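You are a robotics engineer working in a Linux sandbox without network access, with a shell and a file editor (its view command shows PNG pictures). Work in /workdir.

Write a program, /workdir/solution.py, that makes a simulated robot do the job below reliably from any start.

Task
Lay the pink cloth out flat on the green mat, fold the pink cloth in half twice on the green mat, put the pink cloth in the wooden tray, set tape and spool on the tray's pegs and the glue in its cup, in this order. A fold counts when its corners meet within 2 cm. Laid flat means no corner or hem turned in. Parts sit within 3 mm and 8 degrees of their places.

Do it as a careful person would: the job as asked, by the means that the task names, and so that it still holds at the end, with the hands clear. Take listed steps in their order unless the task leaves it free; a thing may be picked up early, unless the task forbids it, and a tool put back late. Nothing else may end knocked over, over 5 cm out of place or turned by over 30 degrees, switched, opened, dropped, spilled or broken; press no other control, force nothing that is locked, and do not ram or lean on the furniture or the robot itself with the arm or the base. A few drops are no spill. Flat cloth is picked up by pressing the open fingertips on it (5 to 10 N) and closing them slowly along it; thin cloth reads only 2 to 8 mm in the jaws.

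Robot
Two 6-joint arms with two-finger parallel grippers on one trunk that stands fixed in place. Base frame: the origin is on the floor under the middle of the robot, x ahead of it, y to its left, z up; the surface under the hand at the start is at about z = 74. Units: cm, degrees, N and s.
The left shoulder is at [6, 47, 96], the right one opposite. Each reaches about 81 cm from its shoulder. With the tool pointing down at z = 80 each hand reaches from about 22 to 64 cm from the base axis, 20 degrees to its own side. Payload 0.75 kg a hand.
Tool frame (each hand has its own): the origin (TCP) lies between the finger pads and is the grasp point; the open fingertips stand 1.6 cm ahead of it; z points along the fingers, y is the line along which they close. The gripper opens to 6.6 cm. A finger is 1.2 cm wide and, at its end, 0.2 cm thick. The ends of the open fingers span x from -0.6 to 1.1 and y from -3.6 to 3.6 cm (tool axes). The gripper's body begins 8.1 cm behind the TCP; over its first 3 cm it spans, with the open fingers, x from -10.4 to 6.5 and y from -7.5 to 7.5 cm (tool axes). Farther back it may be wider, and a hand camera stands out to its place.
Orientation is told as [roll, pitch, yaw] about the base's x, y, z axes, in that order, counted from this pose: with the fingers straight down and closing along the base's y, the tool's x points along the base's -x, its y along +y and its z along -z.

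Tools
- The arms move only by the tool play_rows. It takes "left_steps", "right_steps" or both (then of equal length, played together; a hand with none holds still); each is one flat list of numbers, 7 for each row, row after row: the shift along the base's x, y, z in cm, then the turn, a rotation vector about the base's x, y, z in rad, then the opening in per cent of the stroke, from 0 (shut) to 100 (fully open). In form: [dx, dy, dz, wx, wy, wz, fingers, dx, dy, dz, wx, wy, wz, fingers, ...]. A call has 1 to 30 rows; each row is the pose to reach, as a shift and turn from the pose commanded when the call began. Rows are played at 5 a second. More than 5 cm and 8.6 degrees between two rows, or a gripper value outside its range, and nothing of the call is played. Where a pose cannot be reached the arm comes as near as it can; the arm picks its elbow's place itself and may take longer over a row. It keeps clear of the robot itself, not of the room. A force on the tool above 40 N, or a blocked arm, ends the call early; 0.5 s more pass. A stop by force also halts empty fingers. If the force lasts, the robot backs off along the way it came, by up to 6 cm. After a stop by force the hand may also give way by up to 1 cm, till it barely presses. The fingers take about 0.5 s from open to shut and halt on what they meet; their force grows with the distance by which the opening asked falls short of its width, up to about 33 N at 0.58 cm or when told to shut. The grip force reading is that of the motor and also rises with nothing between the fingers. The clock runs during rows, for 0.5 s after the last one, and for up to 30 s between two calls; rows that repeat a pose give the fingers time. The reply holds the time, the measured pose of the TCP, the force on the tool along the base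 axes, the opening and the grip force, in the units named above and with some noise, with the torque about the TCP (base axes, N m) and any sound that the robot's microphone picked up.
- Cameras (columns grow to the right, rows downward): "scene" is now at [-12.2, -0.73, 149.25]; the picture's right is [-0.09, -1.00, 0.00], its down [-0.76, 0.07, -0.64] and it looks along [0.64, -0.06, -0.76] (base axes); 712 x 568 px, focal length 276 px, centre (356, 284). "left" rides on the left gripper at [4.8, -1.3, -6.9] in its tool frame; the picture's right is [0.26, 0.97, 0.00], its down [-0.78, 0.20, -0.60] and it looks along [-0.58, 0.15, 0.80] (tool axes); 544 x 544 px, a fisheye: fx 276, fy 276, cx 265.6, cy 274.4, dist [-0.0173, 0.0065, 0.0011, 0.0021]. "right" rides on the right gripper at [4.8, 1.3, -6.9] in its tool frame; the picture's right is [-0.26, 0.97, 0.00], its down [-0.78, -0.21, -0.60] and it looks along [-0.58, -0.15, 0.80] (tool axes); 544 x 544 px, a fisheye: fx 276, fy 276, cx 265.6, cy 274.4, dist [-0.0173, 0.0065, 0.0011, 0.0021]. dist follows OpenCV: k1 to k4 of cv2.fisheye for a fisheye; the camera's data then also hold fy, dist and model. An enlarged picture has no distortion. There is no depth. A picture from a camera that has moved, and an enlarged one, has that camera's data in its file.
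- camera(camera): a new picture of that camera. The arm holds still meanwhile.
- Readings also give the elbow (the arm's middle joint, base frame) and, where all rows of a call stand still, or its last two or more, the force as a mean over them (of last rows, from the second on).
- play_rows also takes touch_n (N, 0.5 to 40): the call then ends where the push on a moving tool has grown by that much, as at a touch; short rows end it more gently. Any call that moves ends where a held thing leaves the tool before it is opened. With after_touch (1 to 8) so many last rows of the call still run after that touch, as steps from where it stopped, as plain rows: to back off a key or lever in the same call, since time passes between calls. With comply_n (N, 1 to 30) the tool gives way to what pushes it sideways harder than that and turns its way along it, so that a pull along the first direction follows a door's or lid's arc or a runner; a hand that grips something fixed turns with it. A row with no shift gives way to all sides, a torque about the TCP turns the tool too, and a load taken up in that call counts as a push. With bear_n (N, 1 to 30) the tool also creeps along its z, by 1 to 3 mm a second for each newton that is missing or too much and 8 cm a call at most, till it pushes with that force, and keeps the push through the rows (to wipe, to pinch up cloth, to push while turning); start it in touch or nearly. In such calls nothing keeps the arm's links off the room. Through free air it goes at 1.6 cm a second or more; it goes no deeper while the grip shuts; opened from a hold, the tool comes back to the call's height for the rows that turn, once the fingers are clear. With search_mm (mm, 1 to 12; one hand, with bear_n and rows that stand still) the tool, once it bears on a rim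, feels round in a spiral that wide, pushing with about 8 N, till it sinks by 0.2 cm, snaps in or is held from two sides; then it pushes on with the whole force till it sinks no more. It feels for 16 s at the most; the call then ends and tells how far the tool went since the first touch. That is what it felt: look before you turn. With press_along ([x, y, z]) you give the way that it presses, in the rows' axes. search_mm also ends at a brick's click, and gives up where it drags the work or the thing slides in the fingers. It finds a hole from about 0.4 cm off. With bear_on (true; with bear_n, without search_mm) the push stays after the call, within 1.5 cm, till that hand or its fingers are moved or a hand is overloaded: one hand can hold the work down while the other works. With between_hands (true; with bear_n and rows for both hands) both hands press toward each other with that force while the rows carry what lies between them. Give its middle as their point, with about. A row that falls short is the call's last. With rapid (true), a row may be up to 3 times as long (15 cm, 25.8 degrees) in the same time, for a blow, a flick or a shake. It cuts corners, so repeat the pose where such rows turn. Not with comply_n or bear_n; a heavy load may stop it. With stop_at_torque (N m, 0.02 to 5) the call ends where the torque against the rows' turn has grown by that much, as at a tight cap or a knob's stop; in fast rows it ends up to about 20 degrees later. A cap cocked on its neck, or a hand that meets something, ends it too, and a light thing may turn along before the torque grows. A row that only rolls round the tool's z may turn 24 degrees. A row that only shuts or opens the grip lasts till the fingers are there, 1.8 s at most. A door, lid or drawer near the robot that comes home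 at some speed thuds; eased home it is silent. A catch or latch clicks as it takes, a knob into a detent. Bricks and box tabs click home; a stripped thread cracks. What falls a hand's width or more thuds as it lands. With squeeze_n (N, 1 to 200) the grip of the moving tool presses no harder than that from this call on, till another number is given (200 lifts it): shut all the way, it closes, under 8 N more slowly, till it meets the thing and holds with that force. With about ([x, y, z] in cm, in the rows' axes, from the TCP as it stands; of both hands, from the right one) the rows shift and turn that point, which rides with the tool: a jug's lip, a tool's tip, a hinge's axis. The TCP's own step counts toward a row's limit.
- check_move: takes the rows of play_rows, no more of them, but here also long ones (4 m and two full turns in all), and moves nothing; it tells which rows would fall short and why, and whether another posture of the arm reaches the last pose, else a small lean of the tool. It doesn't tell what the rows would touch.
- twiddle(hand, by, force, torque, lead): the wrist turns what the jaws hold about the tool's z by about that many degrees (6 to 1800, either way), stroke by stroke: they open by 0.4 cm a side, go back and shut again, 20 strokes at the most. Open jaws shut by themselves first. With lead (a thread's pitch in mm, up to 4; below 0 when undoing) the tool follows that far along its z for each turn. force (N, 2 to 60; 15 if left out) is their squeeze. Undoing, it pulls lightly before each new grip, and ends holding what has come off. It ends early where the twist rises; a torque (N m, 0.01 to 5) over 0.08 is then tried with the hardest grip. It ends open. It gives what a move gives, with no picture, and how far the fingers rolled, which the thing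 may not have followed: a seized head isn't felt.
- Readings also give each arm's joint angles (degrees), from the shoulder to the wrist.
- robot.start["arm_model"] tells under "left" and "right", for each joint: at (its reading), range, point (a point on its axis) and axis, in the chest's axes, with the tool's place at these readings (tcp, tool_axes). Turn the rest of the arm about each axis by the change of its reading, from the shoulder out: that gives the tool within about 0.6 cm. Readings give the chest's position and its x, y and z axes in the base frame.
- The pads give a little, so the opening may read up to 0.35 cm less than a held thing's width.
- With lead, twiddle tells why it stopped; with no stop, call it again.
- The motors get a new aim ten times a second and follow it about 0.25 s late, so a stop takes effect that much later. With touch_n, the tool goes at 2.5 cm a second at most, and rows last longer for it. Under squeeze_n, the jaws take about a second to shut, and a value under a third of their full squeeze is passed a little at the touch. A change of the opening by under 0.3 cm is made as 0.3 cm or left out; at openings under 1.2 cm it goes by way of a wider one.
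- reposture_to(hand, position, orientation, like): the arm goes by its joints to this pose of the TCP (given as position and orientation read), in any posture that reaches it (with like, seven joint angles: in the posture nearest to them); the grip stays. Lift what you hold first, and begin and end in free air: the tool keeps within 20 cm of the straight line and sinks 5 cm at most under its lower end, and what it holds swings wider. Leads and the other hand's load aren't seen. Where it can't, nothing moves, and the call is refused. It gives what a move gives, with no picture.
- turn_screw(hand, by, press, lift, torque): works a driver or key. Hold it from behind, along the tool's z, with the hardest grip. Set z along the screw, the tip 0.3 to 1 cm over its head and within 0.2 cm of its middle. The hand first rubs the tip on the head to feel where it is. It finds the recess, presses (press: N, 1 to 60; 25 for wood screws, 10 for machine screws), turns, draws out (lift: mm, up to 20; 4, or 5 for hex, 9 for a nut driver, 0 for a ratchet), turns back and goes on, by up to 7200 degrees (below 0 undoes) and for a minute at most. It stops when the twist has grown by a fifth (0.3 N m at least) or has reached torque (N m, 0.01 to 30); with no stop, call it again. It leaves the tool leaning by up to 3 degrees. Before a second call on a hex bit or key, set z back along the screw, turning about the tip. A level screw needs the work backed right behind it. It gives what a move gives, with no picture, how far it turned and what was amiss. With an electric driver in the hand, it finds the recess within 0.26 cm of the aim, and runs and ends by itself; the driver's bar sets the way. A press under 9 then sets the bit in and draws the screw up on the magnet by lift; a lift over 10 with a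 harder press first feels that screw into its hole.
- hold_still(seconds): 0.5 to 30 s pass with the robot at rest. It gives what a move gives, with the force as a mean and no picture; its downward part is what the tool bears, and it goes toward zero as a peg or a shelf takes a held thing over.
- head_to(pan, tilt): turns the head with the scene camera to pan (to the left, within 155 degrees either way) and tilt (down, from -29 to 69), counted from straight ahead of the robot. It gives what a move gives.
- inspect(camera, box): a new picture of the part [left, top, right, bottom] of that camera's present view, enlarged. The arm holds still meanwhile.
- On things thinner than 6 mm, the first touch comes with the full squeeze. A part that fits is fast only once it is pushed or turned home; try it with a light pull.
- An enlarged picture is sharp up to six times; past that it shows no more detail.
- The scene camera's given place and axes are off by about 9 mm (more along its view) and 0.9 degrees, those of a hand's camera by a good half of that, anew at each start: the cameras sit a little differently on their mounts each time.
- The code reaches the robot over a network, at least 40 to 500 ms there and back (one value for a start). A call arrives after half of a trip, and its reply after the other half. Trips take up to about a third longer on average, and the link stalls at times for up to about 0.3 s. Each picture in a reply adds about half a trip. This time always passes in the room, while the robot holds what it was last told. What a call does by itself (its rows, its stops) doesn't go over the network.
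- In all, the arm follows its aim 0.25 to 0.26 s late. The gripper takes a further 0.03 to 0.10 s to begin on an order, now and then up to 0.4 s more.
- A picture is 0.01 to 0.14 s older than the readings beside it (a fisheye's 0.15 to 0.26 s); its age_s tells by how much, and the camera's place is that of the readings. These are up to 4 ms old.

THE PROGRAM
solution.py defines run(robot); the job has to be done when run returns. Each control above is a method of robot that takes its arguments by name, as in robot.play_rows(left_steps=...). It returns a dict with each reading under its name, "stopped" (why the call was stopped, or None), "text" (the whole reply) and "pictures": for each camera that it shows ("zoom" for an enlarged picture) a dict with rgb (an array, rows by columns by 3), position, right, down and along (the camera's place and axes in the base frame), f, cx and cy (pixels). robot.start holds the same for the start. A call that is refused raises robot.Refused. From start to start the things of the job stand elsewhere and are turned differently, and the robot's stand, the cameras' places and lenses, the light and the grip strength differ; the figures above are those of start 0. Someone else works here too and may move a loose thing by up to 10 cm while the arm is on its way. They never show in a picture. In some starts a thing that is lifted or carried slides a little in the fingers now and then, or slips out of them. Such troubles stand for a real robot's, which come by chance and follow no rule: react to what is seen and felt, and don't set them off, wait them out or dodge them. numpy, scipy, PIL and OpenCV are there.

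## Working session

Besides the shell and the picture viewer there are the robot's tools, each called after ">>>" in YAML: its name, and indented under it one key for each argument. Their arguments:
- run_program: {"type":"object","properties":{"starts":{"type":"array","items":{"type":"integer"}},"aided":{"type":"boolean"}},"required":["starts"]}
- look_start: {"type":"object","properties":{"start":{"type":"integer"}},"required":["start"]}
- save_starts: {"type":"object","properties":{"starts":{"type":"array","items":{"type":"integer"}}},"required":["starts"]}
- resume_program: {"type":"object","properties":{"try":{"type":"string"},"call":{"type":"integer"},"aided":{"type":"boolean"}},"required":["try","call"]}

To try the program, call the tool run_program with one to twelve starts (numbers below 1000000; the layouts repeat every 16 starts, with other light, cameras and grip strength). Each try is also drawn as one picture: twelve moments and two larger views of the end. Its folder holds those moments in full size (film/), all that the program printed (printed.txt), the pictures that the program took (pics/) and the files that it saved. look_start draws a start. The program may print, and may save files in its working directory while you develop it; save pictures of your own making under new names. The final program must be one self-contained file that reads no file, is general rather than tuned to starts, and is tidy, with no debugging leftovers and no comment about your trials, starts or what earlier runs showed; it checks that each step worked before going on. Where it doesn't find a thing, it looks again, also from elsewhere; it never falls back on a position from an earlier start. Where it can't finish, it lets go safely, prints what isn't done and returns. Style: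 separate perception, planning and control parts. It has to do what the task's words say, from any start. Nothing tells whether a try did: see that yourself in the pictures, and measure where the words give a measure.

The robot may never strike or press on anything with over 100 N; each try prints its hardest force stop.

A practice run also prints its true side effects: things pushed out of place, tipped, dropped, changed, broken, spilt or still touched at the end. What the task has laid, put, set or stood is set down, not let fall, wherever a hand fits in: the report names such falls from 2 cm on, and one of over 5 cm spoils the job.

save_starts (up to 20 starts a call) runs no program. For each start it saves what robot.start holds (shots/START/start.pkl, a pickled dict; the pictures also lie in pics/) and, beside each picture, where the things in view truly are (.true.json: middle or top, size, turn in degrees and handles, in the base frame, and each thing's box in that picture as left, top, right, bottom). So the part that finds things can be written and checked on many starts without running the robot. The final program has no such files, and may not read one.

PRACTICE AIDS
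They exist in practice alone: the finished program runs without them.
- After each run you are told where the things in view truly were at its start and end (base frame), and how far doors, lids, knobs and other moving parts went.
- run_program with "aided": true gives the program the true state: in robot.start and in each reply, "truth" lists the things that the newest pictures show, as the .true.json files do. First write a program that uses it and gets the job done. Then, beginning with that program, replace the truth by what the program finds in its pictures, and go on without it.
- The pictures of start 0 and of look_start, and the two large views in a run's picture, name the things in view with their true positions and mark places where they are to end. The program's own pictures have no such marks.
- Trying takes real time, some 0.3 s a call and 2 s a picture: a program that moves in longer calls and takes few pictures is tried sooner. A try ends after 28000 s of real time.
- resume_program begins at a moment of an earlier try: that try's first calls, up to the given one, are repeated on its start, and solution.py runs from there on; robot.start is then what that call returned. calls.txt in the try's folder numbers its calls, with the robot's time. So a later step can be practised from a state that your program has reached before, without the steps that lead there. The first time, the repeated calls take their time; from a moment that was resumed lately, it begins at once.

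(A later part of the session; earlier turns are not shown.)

```bash
cd /workdir; cat src/50_plan.py; cat src/20_cloth_vision.py
```

```text
# ======================================================================== planning: cloth

PINCH_WIDTH = 6.2
ARCH_WIDTH = 2.4                 # the opening of fingers that leave an arch which they have raised
BLADE_WIDTH = 4.2                # their opening while one of them slips under it
ARCH_BERTH = 5.5                 # from a corner to the arch
PINCH_BERTH = 8.0                # a pinch that is nearer to a corner may leave it curled
BITE = 2.4                       # from the edge to the fingertips that hold it
TAIL = 2.0                       # from the corner, along the edge, to fingertips that hold it by its faces
LOOSE_TAIL = 3.0                 # the same at the corner of a flap, which may be curled
ASKEW_TAIL = 7.0                 # the same where a diagonal is to be missed, so that the other corners hang apart
LEAN = 45.0


class Gathering(NamedTuple):
    """The fingertips press on the cloth this far inside its edge and with this force, and close to this width."""
    inset: float
    force: float
    width: float

    def firmer(self):
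        return self._replace(force=8.0, width=max(self.width - 1.2, 0.8))


PINCH = Gathering(BITE, 6.0, 0.0)
ONE_EDGE = Gathering(2.2, 7.0, 2.2)
TWO_EDGES = Gathering(3.5, 8.0, 2.8)
CREASE = Gathering(1.7, 8.0, 0.8)


class Nook(NamedTuple):
    """A corner of the cloth and one of its two edges: the way along that edge, and the way inward from it."""
    xy: np.ndarray
    along: np.ndarray
    inward: np.ndarray

    def point(self, along, depth):
        return self.xy + along * self.along + depth * self.inward


def nook_at(outline, corner, way, distance):
    """The edge that leaves a corner counter-clockwise (1) or clockwise (-1), as it runs at about this distance."""
    edge = np.roll(outline.points, -np.linalg.norm(outline.points - corner.xy, axis=1).argmin(), 0)[::way]
    lengths = np.linalg.norm(edge - corner.xy, axis=1)
    near, far = (edge[np.argmax(lengths > distance + k * PINCH_WIDTH / 2)] for k in (-1, 1))
    along = unit(far - near)
    return Nook(near + along * ((corner.xy - near) @ along), along, toward(bearing(along) + way * 90.0))


def near_nook(sheet, side):
    """The near corner of a rectangle on this hand's side, with its side edge."""
    near, far, edge = (1, 0, 0) if side == "left" else (2, 3, 2)
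    return Nook(sheet.corners[near], unit(sheet.corners[far] - sheet.corners[near]), sheet.inwards[edge])


def standing_on(xy, heading, tilt):
    """The place at which the fingertips' lowest edge touches the mat at this point."""
    edge = turn("ZY", [heading, -tilt]) @ TOOL_DOWN @ [0.55 * np.clip(tilt / 6.0, -1.0, 1.0), 0.0, 0.0]
    return Place(at(xy, MAT_Z) - edge, heading, tilt)


def plan_touch(arm, xy, heading):
    """The most upright place with both fingertips on the mat about this point, or None if it is out of reach."""
    tilt = arm.level_tilt(at(xy, MAT_Z + 3.0), heading)
    if tilt is None or abs(arm.spin(xy, heading)) > Arm.MOST_SPIN:
        return None
    return standing_on(xy, heading, tilt)


class Blade(NamedTuple):
    """A hand that is rolled over to one side, so that its lower finger can slide under the cloth."""
    arm: Arm
    heading: float
    roll: float

    def place(self, xy, height, width):
        """The hand's place with its lower fingertip this high over a point of the mat."""
        place = Place(at(xy, MAT_Z + height), self.heading, 0.0, self.roll)
        R = self.arm.rotation(place)
        return place.moved(R[:, 1] * np.sign(R[2, 1]) * width / 2 + 0.6 * abs(R[2, 0]) * UP)


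def blade_toward(arm, way, roll):
    """The blade whose fingers point along this bearing."""
    return Blade(arm, way - math.copysign(90.0, roll), roll)


class Stroke(NamedTuple):
    """The way on which a blade's lower finger crosses the cloth's edge at this point, along a floor at this level."""
    blade: Blade
    edge: np.ndarray
    inward: np.ndarray
    floor: float

    def crossing_angle(self):
        return wrap(bearing(self.inward) - self.blade.arm.azimuth(self.edge))

    def skim(self):
        """How high the finger is told to be. Pushing straight out from its shoulder, the arm would dig it in."""
        return np.interp(abs(self.crossing_angle()), (40.0, 52.0), (0.35, 0.17))

    def point(self, depth):
        """The way slants so as to run across the arm."""
        slant = math.copysign(np.clip(85.0 - abs(self.crossing_angle()), 0.0, 38.0), self.crossing_angle())
        return self.edge + depth * toward(bearing(self.inward) + slant) / math.cos(math.radians(slant))

    def place(self, depth, height, width):
        return self.blade.place(self.point(depth), self.floor - MAT_Z + height, width)


class Grip(NamedTuple):
    """How a hand takes the cloth: it presses its open fingertips on it at stand, and closes them.

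    With no blade that is a pinch. With one it only raises an arch in the edge; the blade then slips
    under the arch and along to the corner, and holds that by its faces, which leaves no crease.
    """
    side: str
    stand: Place
    cost: float = 0.0
    nook: Nook = None
    gathering: Gathering = PINCH
    blade: Blade = None
    tail: float = TAIL
    exact: bool = False          # whether the hand camera is to guide it to the corner

    def costing(self, more):
        return self._replace(cost=self.cost + more)

    def firmer(self):
        """The grip for a second try at an arch; the first may have drawn the corner in."""
        return self._replace(stand=self.stand.moved(at(self.nook.along, 0.0)), gathering=self.gathering.firmer())

    def resembles(self, other):
        return (self.side == other.side and bool(self.blade) == bool(other.blade)
                and norm(self.stand.p - other.stand.p) < 3.5 and self.nook.inward @ other.nook.inward > 0.7)


def cheapest(grips):
    return min(filter(None, grips), key=lambda grip: grip.cost, default=None)


def plan_pinch(room, outline, nook, distance, inset=BITE, swings=(0, 180, 20, -20, 160, -160)):
    """The pinch that closes along a nook's edge, this far from its corner, or None."""
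    def fingertips(shift):
        return [nook.point(distance + k * PINCH_WIDTH / 2, shift) for k in (-1, 1)]

    def depth(shift):
        return min(inset, *map(outline.depth, fingertips(shift)))

    arm, shift = room.arm, max(np.arange(1.0, 6.0, 0.1), key=lambda s: depth(s) - 0.1 * s)
    cost = 6.0 * outline.roughness([nook.xy, *fingertips(shift)], 1.0) + 3.0 * max(1.5 - depth(shift), 0.0)
    stands = [plan_touch(arm, nook.point(distance, shift), bearing(nook.inward) + swing) for swing in swings]
    return cheapest(Grip(arm.side, stand, cost + (abs(stand.tilt) + abs(arm.spin(stand.p, stand.heading)) / 4.0
                                                  + 8.0 * rank) / 40.0, nook)
                    for rank, stand in enumerate(stands) if stand and room.hand_clearance(stand, PINCH_WIDTH) > 0.3)


def plan_bite(room, outline, nook, berth=ARCH_BERTH, tail=TAIL, either_way=False):
    """The grip on a nook's edge by its faces, or None. The hand leans to its own side, unless either way will do."""
    arch = plan_pinch(room, outline, nook, berth, ONE_EDGE.inset, (0, 180, 15, -15, 165, -165))
    if arch is None or outline.depth(nook.point(berth, -3.0)) > -1.5:
        return None
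    own, exact = -SIGN[arch.side], tail == TAIL
    tail = next((t for t in np.arange(tail, berth, 0.3) if outline.depth(nook.point(t, BITE)) > 1.3), berth)
    rolls = [own * LEAN, own * (LEAN - 9.0)] + [-own * LEAN, -own * (LEAN - 9.0), own * (LEAN - 15.0)] * either_way
    for swing, roll in itertools.product((0.0, 15.0, -15.0, 30.0, -30.0), rolls):
        blade = blade_toward(room.arm, bearing(nook.inward) + swing, roll)
        mouth, corner = blade.place(nook.point(berth, -2.0), 0.1, BLADE_WIDTH), blade.place(nook.point(tail, BITE), 0.6, 1.0)
        rising = [corner.moved(9.0 * u * UP)._replace(roll=(1.0 - u) * roll) for u in (0.3, 0.6, 1.0)]
        if (room.arm.can_take(corner, *rising) and room.arm.can_take(mouth)
                and min(room.hand_clearance(place, BLADE_WIDTH) for place in (mouth, corner)) > 0.3):
            grip = arch._replace(gathering=ONE_EDGE, blade=blade, tail=tail, exact=exact)
            return grip.costing(abs(swing) / 30.0 + (LEAN - abs(roll)) / 20.0)
    return None


def regathered(arm, outline, grip, berth, gathering):
    """The same grip by the faces, with its arch raised at this berth and in this way."""
    xy = grip.nook.point(berth, gathering.inset)
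    xy = xy + np.clip(gathering.inset - outline.depth(xy), -1.0, 1.5) * grip.nook.inward
    return grip._replace(stand=plan_touch(arm, xy, bearing(grip.nook.inward)) or grip.stand, gathering=gathering)


def corner_grips(room, outline, corner, tail, cost):
    """The best grip by the faces and the best pinch on each edge of a loose corner; a pinch may catch other layers."""
    def bite(way, berth):
        grip = plan_bite(room, outline, nook_at(outline, corner, way, berth), berth, tail, either_way=True)
        return grip and grip.costing(0.2 * (berth - ARCH_BERTH))

    def pinch(way, berth):
        grip = plan_pinch(room, outline, nook_at(outline, corner, way, berth), berth)
        return grip and grip.costing(4.0 + 0.5 * (PINCH_BERTH - berth))

    grips = [cheapest(bite(way, berth) for berth in {max(ARCH_BERTH, tail), ASKEW_TAIL}) for way in (1, -1)]
    grips += [cheapest(pinch(way, berth) for berth in (PINCH_BERTH, PINCH_BERTH - 2.0)) for way in (1, -1)]
    return [grip.costing(cost + max(corner.angle - 95.0, 0.0) / 20.0) for grip in grips if grip]


def heap_grips(room, outline, preferred):
    """Grips on a heap; smooth flaps that stand out cost least, as do those in the preferred direction."""
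    def cost(corner):
        offset = corner.xy - outline.middle
        return max(corner.angle - 70.0, 0.0) / 40.0 - 0.1 * norm(offset) - 0.2 * offset @ preferred

    corners = sorted(outline.corners(150.0), key=cost)[:5] or [outline.farthest(lambda p: -p[:, 0])]
    return [grip for corner in corners for grip in corner_grips(room, outline, corner, LOOSE_TAIL, cost(corner))]


def far_tip(outline, held):
    return outline.farthest(lambda p: np.linalg.norm(p - held, axis=1))


def tip_grips(room, outline, held, tail):
    """Grips on the corners of a trail that lie farthest from where it was held."""
    tip = far_tip(outline, held)
    corners = [tip] + [corner for corner in outline.corners() if norm(corner.xy - tip.xy) > 3.0]
    shortfalls = [norm(tip.xy - held) - norm(corner.xy - held) for corner in corners]
    return [grip for corner, short in zip(corners, shortfalls) if short < 4.0
            for grip in corner_grips(room, outline, corner, tail, 0.6 * short)]


def trailing_grips(room, outline, held, other):
    """Grips on the corners of a cloth laid down from two points; best is a neighbour of the corner still held."""
    along = unit(other - held)
    deepest = np.abs(cross2(along, outline.points - held)).max()
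    grips = []
    for corner in outline.corners(155.0):
        offset = corner.xy - held
        depth, beyond = abs(cross2(along, offset)), max(norm(offset) - CLOTH, 0.0)
        if norm(offset) > 17.0 and depth > 0.6 * deepest:
            cost = 0.2 * (offset @ along) + 0.6 * (deepest - depth) + 1.2 * beyond
            grips += corner_grips(room, outline, corner, ASKEW_TAIL if beyond > 2.0 else LOOSE_TAIL, cost)
    return grips or tip_grips(room, outline, held, LOOSE_TAIL)


def open_ends(outline):
    """The hems that are likely to be whole ends, each with the bearing that it faces.

    The far end is where the hands let go last; unless the cloth is nearly open, its edge is a crease.
    """
    ends = [(wrap(bearing(hem.second.xy - hem.first.xy) - 90.0), hem) for hem in find_hems(outline) if hem.doubt < 11.0]
    return [(facing, hem) for facing, hem in ends if abs(facing) > 60.0 or outline.area > 0.85 * CLOTH ** 2]


def arms_clear(rooms, grips):
    """Whether each of two hands keeps clear of the other one and of its forearm."""
    return all(norm((other.stand.p - u * own.stand.p - (1.0 - u) * rooms[own.side].arm.shoulder)[:2]) > 10.5 + 10.0 * u
               for own, other in (grips, grips[::-1]) for u in np.linspace(0.5, 1.0, 6))


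def end_grips(rooms, outline, misses):
    """A pair of grips on the side hems at one end of the cloth, or None; best is the near end, taken by its faces.

    After a miss the spot changes, and after two the kind of grip or the end.
    """
    options = []
    for facing, hem in open_ends(outline):
        corners = [(hem.first, -1), (hem.second, 1)][::1 if abs(facing) > 60.0 else -1]
        awkward = np.interp(abs(facing), (20.0, 90.0, 160.0), (2.5, 5.0, 0.0))
        bites, pinches = [], []
        for side, (corner, way) in zip(SIDES, corners):
            berth = max(ARCH_BERTH, 1.4 * corner.cut + 3.3) + 1.4 * (misses % 2)
            bites.append(plan_bite(rooms[side], outline, nook_at(outline, corner, way, berth), berth))
            berth = max(PINCH_BERTH, berth)
            pinches.append(plan_pinch(rooms[side], outline, nook_at(outline, corner, way, berth), berth))
        options += [(hem.doubt + awkward + extra + sum(grip.cost for grip in grips), grips)
                    for extra, grips in ((0.0, bites), (6.0, pinches)) if all(grips) and arms_clear(rooms, grips)]
    options.sort(key=lambda option: option[0])
    return options[misses // 2][1] if misses // 2 < len(options) else None


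def room_on_mat(mat, handy, half_size):
    """The middle, nearest to a handy point, for a thing that is to lie well within the mat."""
    room = MAT_HALF - 2.5 - np.asarray(half_size)
    return mat.to_base(np.clip(mat.to_local(handy), -room, room))


def sideways_place(side, p, heading, phase):
    """A hand that leans to its own side, and is turned about its fingers by phase, its top going forward."""
    R = turn("ZYX", [heading, 0.0, -SIGN[side] * LEAN]) @ TOOL_DOWN @ turn("z", -SIGN[side] * phase)
    heading, pitch, roll = Rotation.from_matrix(R @ TOOL_DOWN).as_euler("ZYX", degrees=True)
    return Place(p, heading, -pitch, roll)

# ======================================================================== perception: cloth

CLOTH_Z = MAT_Z + 0.3


class Corner(NamedTuple):
    xy: np.ndarray
    inward: np.ndarray
    angle: float
    cut: float = 0.0             # how far beyond the outline it lies, where its tip is turned under


def cloth_mask(rgb):
    return cv2.morphologyEx(colour_mask(rgb, (156, 3), 45, 70), cv2.MORPH_OPEN, disc(3))


def wrinkle_map(top):
    """From 0 where the cloth's shade is even to 1 at wrinkles and at the edges of layers; NaN off the cloth."""
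    inside = cv2.erode(cloth_mask(top.rgb), disc(7)).astype(np.float32)
    shade = np.log(top.rgb[..., 1:].mean(2, dtype=np.float32) + 10.0)
    shade = cv2.GaussianBlur(shade * inside, (0, 0), 2.0) / np.maximum(cv2.GaussianBlur(inside, (0, 0), 2.0), 1e-3)
    return np.where(inside > 0, np.clip((np.hypot(*np.gradient(shade, top.cell)) - 0.05) / 0.12, 0.0, 1.0), np.nan)


class Outline:
    """The cloth's silhouette on the table, as evenly spaced points, counter-clockwise."""
    PITCH = 0.2

    def __init__(self, points, top):
        self.top, self.wrinkles = top, None
        if cv2.contourArea(points.astype(np.float32), oriented=True) < 0:
            points = points[::-1]
        loop = np.vstack([points, points[:1]])
        run = np.r_[0.0, np.cumsum(np.linalg.norm(np.diff(loop, axis=0), axis=1))]
        steps = np.arange(0.0, run[-1], self.PITCH)
        self.points = np.c_[np.interp(steps, run, loop[:, 0]), np.interp(steps, run, loop[:, 1])]
        self.area = cv2.contourArea(self.points.astype(np.float32))
        self.middle = cv2.minAreaRect(self.points.astype(np.float32))[0] * np.ones(2)

    def depth(self, xy):
        """How far inside the outline a point lies; below zero outside."""
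        return cv2.pointPolygonTest(self.points.astype(np.float32), (float(xy[0]), float(xy[1])), True)

    def roughness(self, points, margin):
        """The share of wrinkled cloth between these points and within a margin round them."""
        if self.wrinkles is None:
            self.wrinkles = wrinkle_map(self.top)
        ring = np.array([margin * toward(angle) for angle in range(0, 360, 45)])
        hull = cv2.convexHull(self.top.to_pixels(np.vstack([point + ring for point in points])).astype(np.int32))
        values = self.wrinkles[cv2.fillConvexPoly(np.zeros(self.wrinkles.shape, np.uint8), hull, 1) > 0]
        return float(np.nanmean(values)) if np.isfinite(values).any() else 1.0

    def legs(self, length):
        k = int(length / self.PITCH)
        return np.roll(self.points, -k, 0) - self.points, np.roll(self.points, k, 0) - self.points

    def angles(self, length):
        ahead, behind = self.legs(length)
        return np.degrees(np.arctan2(cross2(ahead, behind), (ahead * behind).sum(1))) % 360.0

    def corner_at(self, index):
        ahead = self.legs(3.5)[0][index]
        angle = self.angles(3.5)[index]
        return Corner(self.points[index], toward(bearing(ahead) + angle / 2), angle)

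    def corners(self, widest=135.0):
        angles = (self.angles(1.2) + self.angles(2.6)) / 2
        least = np.min([np.roll(angles, k) for k in range(-10, 11)], 0)
        return [self.corner_at(i) for i in np.nonzero((angles == least) & (angles < widest))[0]]

    def blunt_corners(self):
        """Corners whose tip is missing; each is put where its two long edges would meet."""
        polygon = cv2.approxPolyDP(cv2.convexHull(self.points.astype(np.float32)), 0.8, True)[:, 0].astype(float)
        edges = [(a, b) for a, b in zip(polygon, np.roll(polygon, -1, 0)) if norm(b - a) > 11.0]
        corners = []
        for (before, end), (start, after) in zip(edges, edges[1:] + edges[:1]):
            ahead, behind = unit(after - start), unit(before - end)
            xy = crossing((start, ahead), (end, behind), end)
            if 1.0 < -self.depth(xy) < 5.5 and cross2(ahead, behind) > 0.85:
                corners.append(Corner(xy, unit(ahead + behind), math.degrees(math.acos(ahead @ behind)), -self.depth(xy)))
        return corners

    def farthest(self, score):
        """The corner at the point with the highest score."""
        return self.corner_at(int(np.argmax(score(self.points))))

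    def overhang(self, xy, back, outward):
        """How far a held corner stands out from the fingertips at this point, backward and outward; None if unseen."""
        behind, beside = ((self.points - xy) @ np.array([back, outward]).T).T
        hem = (behind > 0.0) & (behind < 7.0) & (np.abs(beside + 0.2) < 0.7)
        corner = (behind > 0.0) & (behind < 7.0) & (np.abs(beside) < 4.5)
        return np.array([behind[hem].max(), beside[corner].max()]) if hem.any() else None

    def is_packet(self):
        """Whether it has about the area and the size of the cloth folded twice."""
        radius = cv2.minEnclosingCircle(self.points.astype(np.float32))[1]
        return 0.18 < self.area / CLOTH ** 2 < 0.29 and radius < 0.4 * CLOTH

    def holds(self, other, margin):
        """Whether nearly all of another outline lies within this one, but for a margin."""
        return np.mean([self.depth(point) < -margin for point in other.points[::5]]) < 0.15


def find_cloth(view, centre, half, z=CLOTH_Z):
    top = TopView(view, centre, half, z)
    contour = largest_contour(cloth_mask(top.rgb))
    if contour is None or cv2.contourArea(contour) * top.cell ** 2 < 40.0:
        return None
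    return Outline(top.to_base(cv2.approxPolyDP(contour, 1.0, True)[:, 0]), top)


class Hem(NamedTuple):
    """Two corners that look like the ends of one hem; the cloth lies to the left of the way between them."""
    first: Corner
    second: Corner
    doubt: float


def find_hems(outline):
    hems = []
    for first, second in itertools.permutations(outline.corners() + outline.blunt_corners(), 2):
        chord = second.xy - first.xy
        outside = cross2(outline.points - first.xy, unit(chord)).max()
        slants = (wrap(bearing(first.inward) - bearing(chord) - 45.0),
                  wrap(bearing(second.inward) - bearing(chord) - 135.0))
        inside = -outline.depth(first.xy + chord / 2)
        if CLOTH - 11.0 < norm(chord) < CLOTH + 2.5 and max(outside, inside) < 4.5 and max(np.abs(slants)) < 45.0:
            doubt = (abs(norm(chord) - CLOTH) + outside + max(inside, 0.0) + sum(np.abs(slants)) / 15.0
                     + sum(abs(corner.angle - 90.0) / 15.0 + 0.8 * corner.cut for corner in (first, second)))
            hems.append(Hem(first, second, doubt))
    return sorted(hems, key=lambda hem: hem.doubt)


def hem_line(hem):
    """A point on a hem near its start, and the hem's direction; the corners themselves may be curled."""
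    n = len(hem)
    if n < 40:
        return None
    return np.median(hem[12:min(45, n // 2)], 0), unit(hem[-n // 4:-n // 10].mean(0) - hem[n // 10:n // 4].mean(0))


def crossing(first, second, default):
    if first is None or second is None or abs(cross2(first[1], second[1])) < 0.5:
        return default
    return first[0] + first[1] * cross2(second[0] - first[0], second[1]) / cross2(first[1], second[1])


class Sheet:
    """An outline taken as a rectangle: its corners are far left, near left, near right and far right."""
    DIAGONALS = np.array([[1, 1], [-1, 1], [-1, -1], [1, -1]])

    def __init__(self, outline, frame):
        self.outline = outline
        local = frame.to_local(outline.points)
        ends = np.array([np.argmax(local @ way) for way in self.DIAGONALS])
        hems = np.split(np.roll(outline.points, -ends[0], 0), (ends[1:] - ends[0]) % len(local))
        self.corners = np.array([crossing(hem_line(hems[k - 1][::-1]), hem_line(hems[k]), outline.points[ends[k]])
                                 for k in range(4)])
        chords = np.roll(self.corners, -1, 0) - self.corners
        self.middles = self.corners + chords / 2                  # left, near, right, far
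        self.inwards = np.array([toward(bearing(chord) + 90.0) for chord in chords])
        self.sides = np.linalg.norm(chords, axis=1)
        self.diagonals = np.linalg.norm(self.corners[:2] - self.corners[2:], axis=1)
        self.chamfers = np.array([-outline.depth(corner) for corner in self.corners])
        self.dents = np.array([((hem[15:-15] - middle) @ inward).max(initial=0.0)
                               for hem, middle, inward in zip(hems, self.middles, self.inwards)])
        self.extent = np.abs(local).max()
        self.cover = outline.area / CLOTH ** 2

    def flaw_as_open(self):
        """The worst departure from an open, flat cloth; up to 1 is good."""
        return max((1.0 - self.cover) / 0.05, (CLOTH - self.sides.min()) / 1.3, self.dents.max() / 1.3,
                   (CLOTH * math.sqrt(2) - self.diagonals.min()) / 1.8, self.chamfers.max() / 1.4)

    def flaw_as_folded(self, folds):
        """The worst departure from a cloth folded this often; a layer that misses its mate makes a side longer."""
        long = (self.sides > self.sides.mean()) & (folds == 1)
        excess = self.sides - np.where(long, CLOTH + 0.1, CLOTH / 2 - 0.4)
        return max(excess.max() / 1.0, -excess.min() / 1.8, abs(self.diagonals[0] - self.diagonals[1]) / 2.5,
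                   self.dents.max() / 1.5, self.chamfers.max() / 1.8, abs(self.cover * 2 ** folds - 1.0) / 0.09)


def find_far_corners(outline, heading, width):
    """The left and right corners of an end of this width that faces about this way; a hand may hide the right one."""
    forward, leftward = Frame(np.zeros(2), heading).to_local(outline.points).T
    far = forward > forward.max() - 7.0
    left, right = (np.where(far, forward + sign * leftward, -np.inf).argmax() for sign in (1, -1))
    hem = np.roll(outline.points, -right, 0)[:(left - right) % len(far)][10:-10]
    if len(hem) < 15:
        raise Trouble("the far end is not in view")
    *way, x, y = cv2.fitLine(hem.astype(np.float32), cv2.DIST_L1, 0, 0.01, 0.01).ravel()
    end = Frame(np.array([x, y], float), heading + wrap(bearing(way) - 90.0 - heading, 180.0))
    beyond, across = end.to_local(outline.points).T
    across = across[beyond > -3.0]
    hidden = np.ptp(across) < width - 1.5
    return end.to_base([[0.0, across.max()], [0.0, across.max() - width if hidden else across.min()]])


# ======================================================================== perception: cloth, from a hand

def near_cloth_mask(rgb):
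    """The cloth in a hand camera's picture, where it may be washed out to white and tints the dark fingers."""
    red, green, blue = cv2.split(cv2.GaussianBlur(rgb.astype(np.float32), (0, 0), 1.0))
    pink = (red - green > 12.0) & (blue - green > -0.2 * (red - green)) & (red > 60.0)
    bright = np.percentile(red[pink], 75) if pink.any() else 255.0
    mask = (pink & (red > 0.58 * bright)) | ((red > 200.0) & (blue > 210.0) & (green < blue + 8.0))
    return cv2.morphologyEx(mask.astype(np.uint8), cv2.MORPH_OPEN, disc(5))


class Patch:
    """A piece of a plane in a hand camera's picture, to be scanned forward; two-part ways are level."""
    CELL = 0.05

    def __init__(self, view, origin, forward, rows, sideways, columns):
        self.rows, self.columns = np.arange(*rows, self.CELL), np.arange(*columns, self.CELL)
        points = origin + self.rows[:, None, None] * np.r_[forward, 0.0][:3] + self.columns[:, None] * np.r_[sideways, 0.0][:3]
        self.light = view.sample(cv2.GaussianBlur(view.rgb, (0, 0), 1.0).max(2), points)
        self.cloth = view.sample(near_cloth_mask(view.rgb), points) > 0

    def first(self, mask):
        """For each column, how far forward the mask begins."""
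        return self.rows[np.where(mask.any(0), mask.argmax(0), -1)]


class Mouth(NamedTuple):
    """The point of the cloth's edge that stands off the floor the most, and the depth of the shadow there."""
    xy: np.ndarray
    shadow: float

    def is_open(self):
        return self.shadow > 0.1


def find_mouth(view, edge, inward):
    along = toward(bearing(inward) + 90.0)
    patch = Patch(view, edge, inward, (-1.0, 3.0), along, (-3.1, 3.1))
    if patch.cloth.mean() > 0.95:
        return Mouth(edge[:2] - inward, math.inf)
    depths = patch.first(patch.cloth)
    dark = patch.light < 0.55 * np.percentile(patch.light[~patch.cloth], 70)
    shade = (dark & (np.abs(depths - patch.rows[:, None] - 0.5) < 0.5)).sum(0) * patch.CELL
    shade = np.convolve(shade, np.ones(25) / 25, "same") * np.exp(-(patch.columns / 3.5) ** 2)
    aside = np.clip(patch.columns[shade.argmax()], -2.5, 2.5) if shade.max() > 0.1 else 0.0
    depth = min(np.percentile(depths[np.abs(patch.columns - aside) < 2.0], 20), 2.2)
    return Mouth(edge[:2] + aside * along + depth * inward, float(shade.max()))


class Bite(NamedTuple):
    """How the cloth lies on the lower finger: how far it covers that, and how far it goes on to the corner."""
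    cover: float
    tail: float


def find_bite(view, tip, R, nook):
    face = Patch(view, tip, -R[:, 2], (0.1, 4.0), R[:, 0], (-0.3, 0.3))
    beside = Patch(view, tip + 0.2 * UP, -nook.along, (0.5, 9.0), nook.inward, (0.0, 1.0))
    return Bite(float(np.median(face.first(~face.cloth))), float(np.percentile(beside.first(~beside.cloth), 70)))


def find_corner(view, expected, ahead, outward):
    """Where a corner of the lying cloth is, whose edges face these ways; an edge that is not seen is as expected."""
    corner = np.array(expected)
    for way, other, stretch in ((ahead, outward, (1.5, 5.0)), (outward, ahead, (1.0, 3.0))):
        patch = Patch(view, at(expected, CLOTH_Z), -way, (-3.5, 3.5), -other, stretch)
        short = np.median(patch.first(patch.cloth))
        corner -= short * way * (abs(short) < 3.0)
    return corner
```

```bash
cd /workdir; cat dev/f1.py; cat dev/hooks.py | head -200
```

```text
_LIMIT = 760
_ZOOM = True
_HANDLOOK = True
_VARY = dict(ONE_EDGE=[Gathering(2.2, f, w) for f in (6.0, 8.0) for w in (2.4, 1.8)])
def run(robot):
    rig = Rig(robot)
    rig.calibrate()
    try:
        while True:
            fold_and_stow(rig, [1, 2, 3, 4])
            print("CLOTH DONE")
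            if _S["t"] > _LIMIT - 300: break
            S = Stower(rig); S.fetch(S.look())
    except (SystemError, Spoilt, Trouble) as t:
        print("gave up cloth", repr(t))
np.set_printoptions(precision=2, suppress=True, linewidth=250)
def _tc():
    t = _truth("pink cloth"); return t and np.array(t["own_corners"]) + at(_S.get("shift", np.zeros(2)), -74.3)
def _g(g): return (g.side, "B%+d/%d" % (g.blade.roll, g.blade.heading) if g.blade else "P", g.stand.p[:2], round(g.stand.heading), round(g.stand.tilt), round(float(g.cost), 1))
_wrap(ClothHands, "take", lambda r, w, o, grips, *a, **k: print("  take", [_g(g) for g in grips], "->", r, [w.rig.width(s) for s in SIDES]))
def _stretched(r, p, middle, height, most):
    x = ""
    if isinstance(p, LeaningPair):
        x = _save("hang", cv2.resize(p.rig.scene_view([at(middle + [i, j], k) for i in (-5, 8) for j in (-22, 22) for k in (80, 114)]).rgb, None, fx=.6, fy=.6, interpolation=cv2.INTER_AREA)); c = _tc()
        if c is not None: x += " corner-tips " + str([(lambda d: d[np.linalg.norm(d, axis=1).argmin()].round(1).tolist())(c - p.rig.tips(s) + [0, 0, 74.3]) for s in SIDES])
    print("   stretched %.1f -> %.1f" % (_S["span"], p.span), x, [p.rig.width(s) for s in SIDES])
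_wrap(Pair, "stretch", _stretched, lambda p, *a: _S.update(span=p.span))
def _stage(w, *a, _n=""):
    if _S["t"] > globals().get("_LIMIT", 1e9) and _n in ("find_diagonal", "lay_from_end"): raise SystemError("time")
    print("STAGE", _n, [w.rig.width(s) for s in SIDES])
for _c, _ns in ((Spreader, "find_diagonal trail find_end lay_from_end"), (Folder, "fold_once turn_strip take_open_corner take_creased_corner turn_over"), (Stower, "take_packet draw_in fetch"), (Setter, "run")):
    for _n in _ns.split(): _wrap(_c, _n, None, lambda w, *a, _n=_n: _stage(w, _n=_n))
_wrap(globals(), "open_ends", lambda r, o, *a: print("   hems", [(round(wrap(bearing(h.second.xy - h.first.xy) - 90.0)), round(float(h.doubt), 1)) for h in find_hems(o)[:4]]))
def _shape(s): return "cover %.3f sides %s diag %s dents %s cham %s ext %.1f mid %s" % (s.cover, s.sides, s.diagonals, s.dents, s.chamfers, s.extent, s.corners.mean(0))
def _flat_after(r, w, s):
    c = _tc(); x = ""
    if c is not None:
        i = [int(np.argmin(np.linalg.norm(c[:, :2] - p, axis=1))) for p in s.corners]; c = c[i]; _S["order"] = i
        x = "TRUE open %s sides %s z %s err %s" % (_truth("pink cloth")["lies_open"], np.linalg.norm(c - np.roll(c, -1, 0), axis=1).round(1), c[:, 2].round(1), (s.corners - c[:, :2]).round(1).tolist())
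    if s.cover > 0.6: print("  flat?", r, "flaw %.2f" % s.flaw_as_open(), _shape(s), x)
_wrap(Spreader, "is_flat", _flat_after)
def _fold_after(r, s, folds):
    c = _tc(); x = ""
    if c is not None:
        c = c[_S.get("order", [0, 1, 2, 3])]; d = np.linalg.norm(c[:, None] - c, axis=2)
        x = "TRUE gap %.1f" % (np.sort(d, 1)[:, 1].max() if folds == 1 else d.max()) + " far-near L %s R %s" % ((c[0] - c[1]).round(1), (c[3] - c[2]).round(1)) + (" L-R %s" % ((c[0] + c[1] - c[2] - c[3]) / 2).round(1) if folds == 2 else "")
    print("  folded?", folds, "flaw %.2f rough %.2f" % (r, s.outline.roughness(s.corners + 2.5 * np.array([unit(s.corners.mean(0) - c) for c in s.corners]), 0.1)), _shape(s), x)
_wrap(Sheet, "flaw_as_folded", _fold_after)
def _zoom(w, *a):
    if not globals().get("_ZOOM"): return
    o = find_cloth(w.rig.table_view(np.array([47.0, -12.0]), (25.0, 45.0)), np.array([47.0, -12.0]), 36.0)
    if o: _save("zoom", w.rig.table_view(o.middle, np.ptp(o.points, axis=0) / 2 + 2.0, 1.0).rgb)
for _c, _n in ((Folder, "turn_over"),): _wrap(_c, _n, lambda r, w, *a: _zoom(w))
def _keep(name, **k):
    _S["n"] += 1; _pickle.dump(dict(k, truth=_tc(), order=_S.get("order")), open("k%03d_%s.pkl" % (_S["n"], name), "wb"))
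def _iron_before(w, places, heading):
    mid = np.mean([p.p[:2] for p in places.values()], 0); half = abs(places["left"].p[1] - places["right"].p[1]) / 2 + 7
    v = w.rig.table_view(mid, (7.0, half), 2.0); c = _tc(); _S["iron"] = (mid, half, c, _save("uniron", v.rgb), places)
def _iron_after(r, w, *a):
    mid, half, c0, name, places = _S["iron"]; v = w.rig.table_view(mid, (7.0, half), 2.0); c = _tc(); name2 = _save("ironed", v.rgb)
    if c is None or c0 is None: return
    for s, p in places.items():
        for k in np.nonzero(np.linalg.norm(c[:, :2] - p.p[:2], axis=1) < 6.5)[0]:
            print("  IRON", s, name, name2, k, "from tips", c0[k] - at(p.p, 0.0), "moved", c[k] - c0[k], "pressed", _S["pressed"][s] - at(p.p, MAT_Z))
_wrap(ClothHands, "smooth_corners", lambda r, w, *a: _S.update(pressed={s: w.rig.tips(s) for s in SIDES}), _iron_before)
_wrap(ClothHands, "lay_off", _iron_after)
def _stowed(r, w, *a):
    rig = w.rig
    if r:
        v = rig.table_view(rig.tray.origin, 15.0, 1.0); o = find_cloth(v, rig.tray.origin, 22.0, TRAY_Z + 0.4); Sheet(o, rig.tray).flaw_as_folded(2)
        _keep("stowed", view=v.__dict__, tray=tuple(rig.tray))
        if globals().get("_HANDLOOK"):
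            for local, heading in (((-7.0, 7.0), 0.0), ((-9.0, 9.0), -45.0)):
                rig.go("right", Place(at(rig.tray.to_base(local), TRAY_Z + 7.0), rig.tray.yaw + heading), opening=STROKE, settle=2)
                v = rig.hand_view("right"); _save("stowed_hand", v.rgb); _keep("hand", view=v.__dict__, tray=tuple(rig.tray))
            rig.park("right"); rig.table_view(rig.tray.origin, 15.0, 1.0)
    c = _tc(); print("STOWED", r, c is not None and "gap %.1f" % np.linalg.norm(c[:, None] - c, axis=2).max(), c is not None and (c[_S.get("order", [0, 1, 2, 3])] - c.mean(0)).round(1).tolist())
    if r: _save("stowed", w.rig.table_view(w.rig.tray.origin, 15.0, 1.0).rgb)
_wrap(Stower, "is_stowed", _stowed)
_PN = {'tape': 'narrow green tape roll', 'spool': 'copper wire spool', 'glue': 'small white glue bottle'}
def _show_part(view, part, foot, axis, text):
    t = _truth(_PN[part.name]); im = view.rgb.copy(); lean = Rotation.align_vectors([axis], [UP])[0].as_matrix()
    for u in view.pixels(foot + rings_seen(part, part.rims, (view.p - foot) @ lean, 24)[0] @ lean.T): cv2.circle(im, u.round().astype(int).tolist(), 1, (255, 0, 255), -1)
    if _S.get("tray"):
        for u in view.pixels(np.array([at(_S["tray"].to_base(p), TRAY_Z) for p in [(TRAY_NEAR, y) for y in range(-12, 13)] + [(x, y) for x in range(-21, -12) for y in (-12.5, 12.5)]])): cv2.circle(im, u.round().astype(int).tolist(), 1, (0, 255, 255), -1)
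    print("   fit", part.name, _save(part.name, im), text, "axis", np.degrees(axis[:2]), "local", _S.get("tray") and _S["tray"].to_local(foot) - part.seat, "z %.2f" % foot[2], "truth", t and (t["centre"], t["tilt"]))
_wrap(globals(), "fit_part", lambda r, view, part, foot, axes, spread: view.lens is not None and spread is not UPRIGHT and _show_part(view, part, r[0], r[1], "moved %s share %.2f" % (r[0] - foot, r[2])))
_wrap(globals(), "refit_part", lambda r, view, part, e: _show_part(view, part, e if r is None else r, UP, "refit %s" % (None if r is None else r - e)))
def _tray_after(r, view, tray):
    if r: _S["tray"] = r
    if view.lens is not None: print("   tray", r and (r.origin - tray.origin, round(r.yaw - tray.yaw, 2)))
_wrap(globals(), "fit_tray", _tray_after)
_wrap(Rig, "survey", lambda r, w: print("SURVEY", w.tray, [(p.name, w.tray.to_local(f) - p.seat, _truth(_PN[p.name]) and (_truth(_PN[p.name])["centre"], _truth(_PN[p.name])["tilt"])) for p, f in w.standing.items()]))
_wrap(Room, "grasp", lambda r, room, part, foot: print("  grasp", part.name, r, "clear %.2f" % room.hand_clearance(r, grasp_opening(part))))
_wrap(Setter, "pick", lambda r, w, *a: print("  picked", w.rig.width("right"), r))
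_wrap(Setter, "insert", lambda r, w, *a: print("  inserted", r))
_wrap(Rig, "sink", lambda r, rig, side, *a, **k: print("     sink", r, rig.tips(side) - rig.aim[side].p, rig.reply[side + "_wrist_force"], rig.width(side)))
def _hand_pic(rig, sides, name):
    if not globals().get("_HANDPICS"): return ""
    keep = _S.get("truth")
    names = [_save(name + "_" + s[0], cv2.resize(View(rig.robot.camera(camera=s)["pictures"][s]).rgb[130:490, 90:450], (300, 300), interpolation=cv2.INTER_AREA)) for s in sides]
    _S["truth"] = keep
    return names
def _st(rig, sides): return [(s[0], rig.tips(s), np.array(rig.reply[s + "_wrist_force"])) for s in sides]
import random as _random
_rnd = _random.Random(int(_START) + 1000)
def _vary(w, *a):
    if globals().get("_VARY"):
        g = globals(); g.update({k: _rnd.choice(v) for k, v in _VARY.items()})
_wrap(ClothHands, "look", None, _vary)
def _low(rig, side):
    p, R = rig.pose(side); return (p + R @ TIPS - R[:, 1] * np.sign(R[2, 1]) * rig.width(side) / 2 - 0.6 * abs(R[2, 0]) * UP) - [0, 0, MAT_Z]
def _crop(view, centre, marks, name, text="", size=260):
    im = view.rgb.copy(); cs, _ = cv2.findContours(near_cloth_mask(view.rgb), cv2.RETR_LIST, cv2.CHAIN_APPROX_NONE); cv2.drawContours(im, cs, -1, (255, 255, 0), 1)
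    for p, col in marks: cv2.circle(im, view.pixels(p).round().astype(int).tolist(), 3, col, -1)
    u = view.pixels(centre); im = cv2.getRectSubPix(im, (size, size), (float(u[0]), float(u[1]))); cv2.putText(im, text, (2, size - 6), 0, .5, (0, 0, 255), 2)
    return _save(name, im)
_wrap(globals(), "find_mouth", lambda r, view, edge, inward: print("     mouth", _crop(view, edge, [(edge, (0, 0, 255)), (at(r.xy, edge[2]), (0, 255, 255))], "mouth"), "aside %.1f depth %.1f shadow %.2f" % ((r.xy - edge[:2]) @ toward(bearing(inward) + 90.0), (r.xy - edge[:2]) @ inward, r.shadow)))
_wrap(globals(), "find_bite", lambda r, view, tip, R, nook: _S.update(bitepic=_crop(view, tip - at(nook.along, 0), [(tip, (0, 0, 255)), (tip - r.cover * R[:, 2], (0, 255, 255)), (tip + at(-r.tail * nook.along + .5 * nook.inward, .2), (0, 255, 0))], "bite", "c%.1f t%.1f" % r, 340)))
def _bite_after(r, w, grip):
    c = _tc(); tip = w.rig.lower_tip(grip.side) - [0, 0, 74.3]; x = ""
    if c is not None: d = c[np.linalg.norm(c - tip, axis=1).argmin()] - tip; x = "true tail %.1f out %.1f z %.1f" % (-d[:2] @ grip.nook.along, -d[:2] @ grip.nook.inward, d[2] + tip[2])
    print("     bite", grip.side, _S.get("bitepic"), "cover %.1f tail %.1f" % r, x, "tipz %.2f" % (tip[2] + .1), "want", grip.tail)
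_wrap(ClothHands, "see_bite", _bite_after)
_wrap(ClothHands, "slide_in", lambda r, w, strokes: print("     slid", [(s[0], round(k.crossing_angle()), _low(w.rig, s) - at(k.point(BITE - 0.3), k.floor - MAT_Z)) for s, k in strokes.items()]), None)
_wrap(ClothHands, "gather", lambda r, w, grips: print("     gathered", [g.side[0] for g in grips], tuple(grips[0].gathering), [w.rig.tips(g.side) - g.stand.p for g in grips]))
def _corner_after(r, view, e, ahead, outward):
    c = _tc(); t = None if c is None else c[np.linalg.norm(c - at(r, 0), axis=1).argmin()]
    print("   corner", _crop(view, at(e, CLOTH_Z), [(at(e, CLOTH_Z), (0, 0, 255)), (at(r, CLOTH_Z), (0, 255, 255))], "corner", "", 340), "moved", r - e, "err", t is not None and r - t[:2])
_wrap(globals(), "find_corner", _corner_after)
def _lying(rig, text):
    if not globals().get("_LYING"): return
    v = rig.table_view(np.array([58.0, -3.0]), (12.0, 23.0), 4.0); c = _tc()
    print("  LYING", text, _save(text, v.rgb), c is not None and c[np.argsort(-c[:, 1])].round(1).tolist())
_wrap(Rig, "untangle", None, lambda rig, side: print("UNTANGLE", side, rig.reply[side + "_joint angles"], rig.tips(side)))
_wrap(ClothHands, "scoop", lambda r, w, *a: print("  scooped", w.rig.width("right")))
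def _clear_after(r, rig, paths, *a, **k):
    for s in paths:
        if not r and k.get("settle") and norm(rig.tips(s) - paths[s][-1].p) > 2.5: print("     SHORT", s, paths[s][-1].p, rig.tips(s), rig.reply[s + "_joint angles"])
    if "right" in paths and rig.tray is not None:
        room = rig.room("right"); room.posts = room.posts[:-2]
        c = min(room.hand_clearance(p, rig.opening["right"]) for p in paths["right"])
        if c < 0.3: print("     TIGHT %.1f" % c, [p.p for p in paths["right"]][-2:])
_wrap(Rig, "follow", _clear_after)
def _held(rig, text, save=False):
    if "order" not in _S: return
    v = rig.table_view(np.array([46.0, -4.0]), (21.0, 22.0), 14.0)
    c = _tc()
    if c is None: return
    c = c[_S["order"]]; tips = [rig.tips(s) - [0, 0, 74.3] for s in SIDES]
    strip = norm(tips[0] - tips[1]) < 22
    rel = [c[0] - tips[0], c[1] - tips[0]] if strip else [c[1] - tips[0], c[2] - tips[1]]
    far = [c[3], c[2]] if strip else [c[0], c[3]]
    print("  HELD", text, _save(text, v.rgb) if save else "", "corner-tips", *[r.round(1) for r in rel], "tips", *[t.round(1) for t in tips], "far", *[f.round(1) for f in far], [rig.width(s) for s in SIDES])
_wrap(Folder, "overhangs", lambda r, w, *a: (print("  overhangs", r), _held(w.rig, "shut", True)))
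_wrap(LeaningPair, "set_down", lambda r, p, goal, *steps: not steps and (print("   goal", goal, p.heading, p.span), _held(p.rig, "down")))
_wrap(Outline, "depth", lambda r, o, xy: __import__("sys")._getframe(2).f_code.co_name == "take_open_corner" and print("  layers depth", r))
def _count_takes(r, w, *a, **k):
    _S["takes"] = _S.get("takes", []) + [r]
    if len(_S["takes"]) == 3 and not any(_S["takes"]): raise SystemError("no take works")
_wrap(ClothHands, "take", _count_takes)
```

```bash
cd /workdir; for s in 16 17 18 19 20 21 22 23 25 26 28 31; do echo "== $s"; grep -h "flat? True" runs/161_start$s/log.txt | cut -c1-230; done; head -c 600 runs/161_start20/log.txt
```

```text
== 16
[113 252s]   flat? True flaw 0.58 cover 0.985 sides [35.15 34.9  34.25 34.57] diag [48.57 49.61] dents [0.16 0.09 0.12 0.07] cham [0.23 0.45 0.12 0.39] ext 20.3 mid [46.4  -8.37] TRUE open 0.98 sides [35.2 35.5 34.7 34.9] z [0. 0.
== 17
== 18
[186 427s]   flat? True flaw 0.73 cover 1.003 sides [35.17 35.32 35.3  34.97] diag [49.32 50.21] dents [0.17 0.3  0.15 0.37] cham [0.07 1.02 0.13 0.57] ext 20.2 mid [47.16 -7.75] TRUE open 0.99 sides [34.3 35.1 35.5 34.6] z [1.3 0
== 19
== 20
[244 510s]   flat? True flaw 0.91 cover 0.977 sides [34.06 35.27 34.43 33.82] diag [48.12 49.15] dents [0.76 0.23 0.53 0.22] cham [0.86 0.17 0.44 0.43] ext 25.2 mid [49.39 -4.71] TRUE open 0.96 sides [34.8 35.5 34.  32.1] z [0.  0
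== 21
[166 358s]   flat? True flaw 0.61 cover 0.983 sides [34.58 35.25 34.61 34.21] diag [48.79 49.23] dents [0.11 0.22 0.29 0.11] cham [0.23 0.34 0.43 0.16] ext 19.5 mid [46.28 -4.72] TRUE open 0.99 sides [34.8 35.3 35.2 34.7] z [0.  0
== 22
[253 532s]   flat? True flaw 0.66 cover 0.980 sides [34.14 35.31 34.81 34.6 ] diag [48.62 49.56] dents [0.48 0.15 0.19 0.38] cham [0.53 0.72 0.45 0.54] ext 23.8 mid [48.2  -4.85] TRUE open 0.98 sides [34.2 34.9 34.6 34.3] z [ 0.7 
== 23
[174 398s]   flat? True flaw 0.71 cover 0.980 sides [34.82 35.29 34.46 34.08] diag [49.08 48.95] dents [0.17 0.01 0.42 0.35] cham [0.94 0.39 0.15 0.46] ext 20.4 mid [46.37 -6.94] TRUE open 0.98 sides [33.6 35.7 34.8 32.8] z [1.2 0
== 25
== 26
== 28
[119 293s]   flat? True flaw 0.69 cover 0.982 sides [35.06 34.76 34.79 34.69] diag [49.16 49.34] dents [0.3  0.11 0.16 0.57] cham [0.53 0.32 0.43 0.97] ext 20.2 mid [47.6  -9.11] TRUE open 0.98 sides [34.9 35.2 35.1 34.2] z [0. 0.
[345 810s]   flat? True flaw 0.40 cover 0.988 sides [34.5  34.98 34.48 35.05] diag [48.96 49.35] dents [0.27 0.18 0.16 0.2 ] cham [0.36 0.5  0.42 0.4 ] ext 20.5 mid [46.96 -7.69] TRUE open 0.98 sides [34.7 34.9 35.1 34.3] z [0.  0
== 31
[150 359s]   flat? True flaw 0.38 cover 0.991 sides [34.9  35.14 34.6  34.73] diag [49.54 49.  ] dents [0.26 0.12 0.29 0.22] cham [0.53 0.29 0.14 0.42] ext 23.1 mid [47.76 -4.78] TRUE open 0.99 sides [34.9 35.3 34.4 33.9] z [0.  0
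[226 525s]   flat? True flaw 0.45 cover 0.990 sides [35.18 35.07 34.69 34.41] diag [49.48 49.05] dents [0.21 0.28 0.23 0.2 ] cham [0.57 0.31 0.44 0.23] ext 20.6 mid [46.72 -3.17] TRUE open 0.99 sides [34.9 35.2 34.5 33.8] z [0. 0.
[20 27s] SURVEY Frame(origin=array([ 50.38, -41.71]), yaw=np.float64(-0.07080290302278379)) [('tape', array([-8.65,  1.19]), ([25.0, -32.5, 74.8], 0)), ('spool', array([-10.31,   2.02]), ([23.2, -39.9, 76.0], 0)), ('glue', array([-9.09, -0.52]), ([24.4, -50.5, 78.7], 0))]
[20 27s] calibrated Frame(origin=array([43.3 , -4.96]), yaw=0.0) [-0.7   0.04] [5, 5] {'left': 0.0, 'right': 0.0}
[21 27s]   look d001_scene.jpg cover 0.30 [[38.2, 45.5, 74.2], [38.7, 35.5, 74.1], [34.3, 26.9, 74.1], [50.5, 38.9, 74.0]] 0.27
[21 27s] STAGE find_diagonal [6.57, 6.6]
[25 40s]      gathered ['l'] (2.2, 6.0, 2.4)
```

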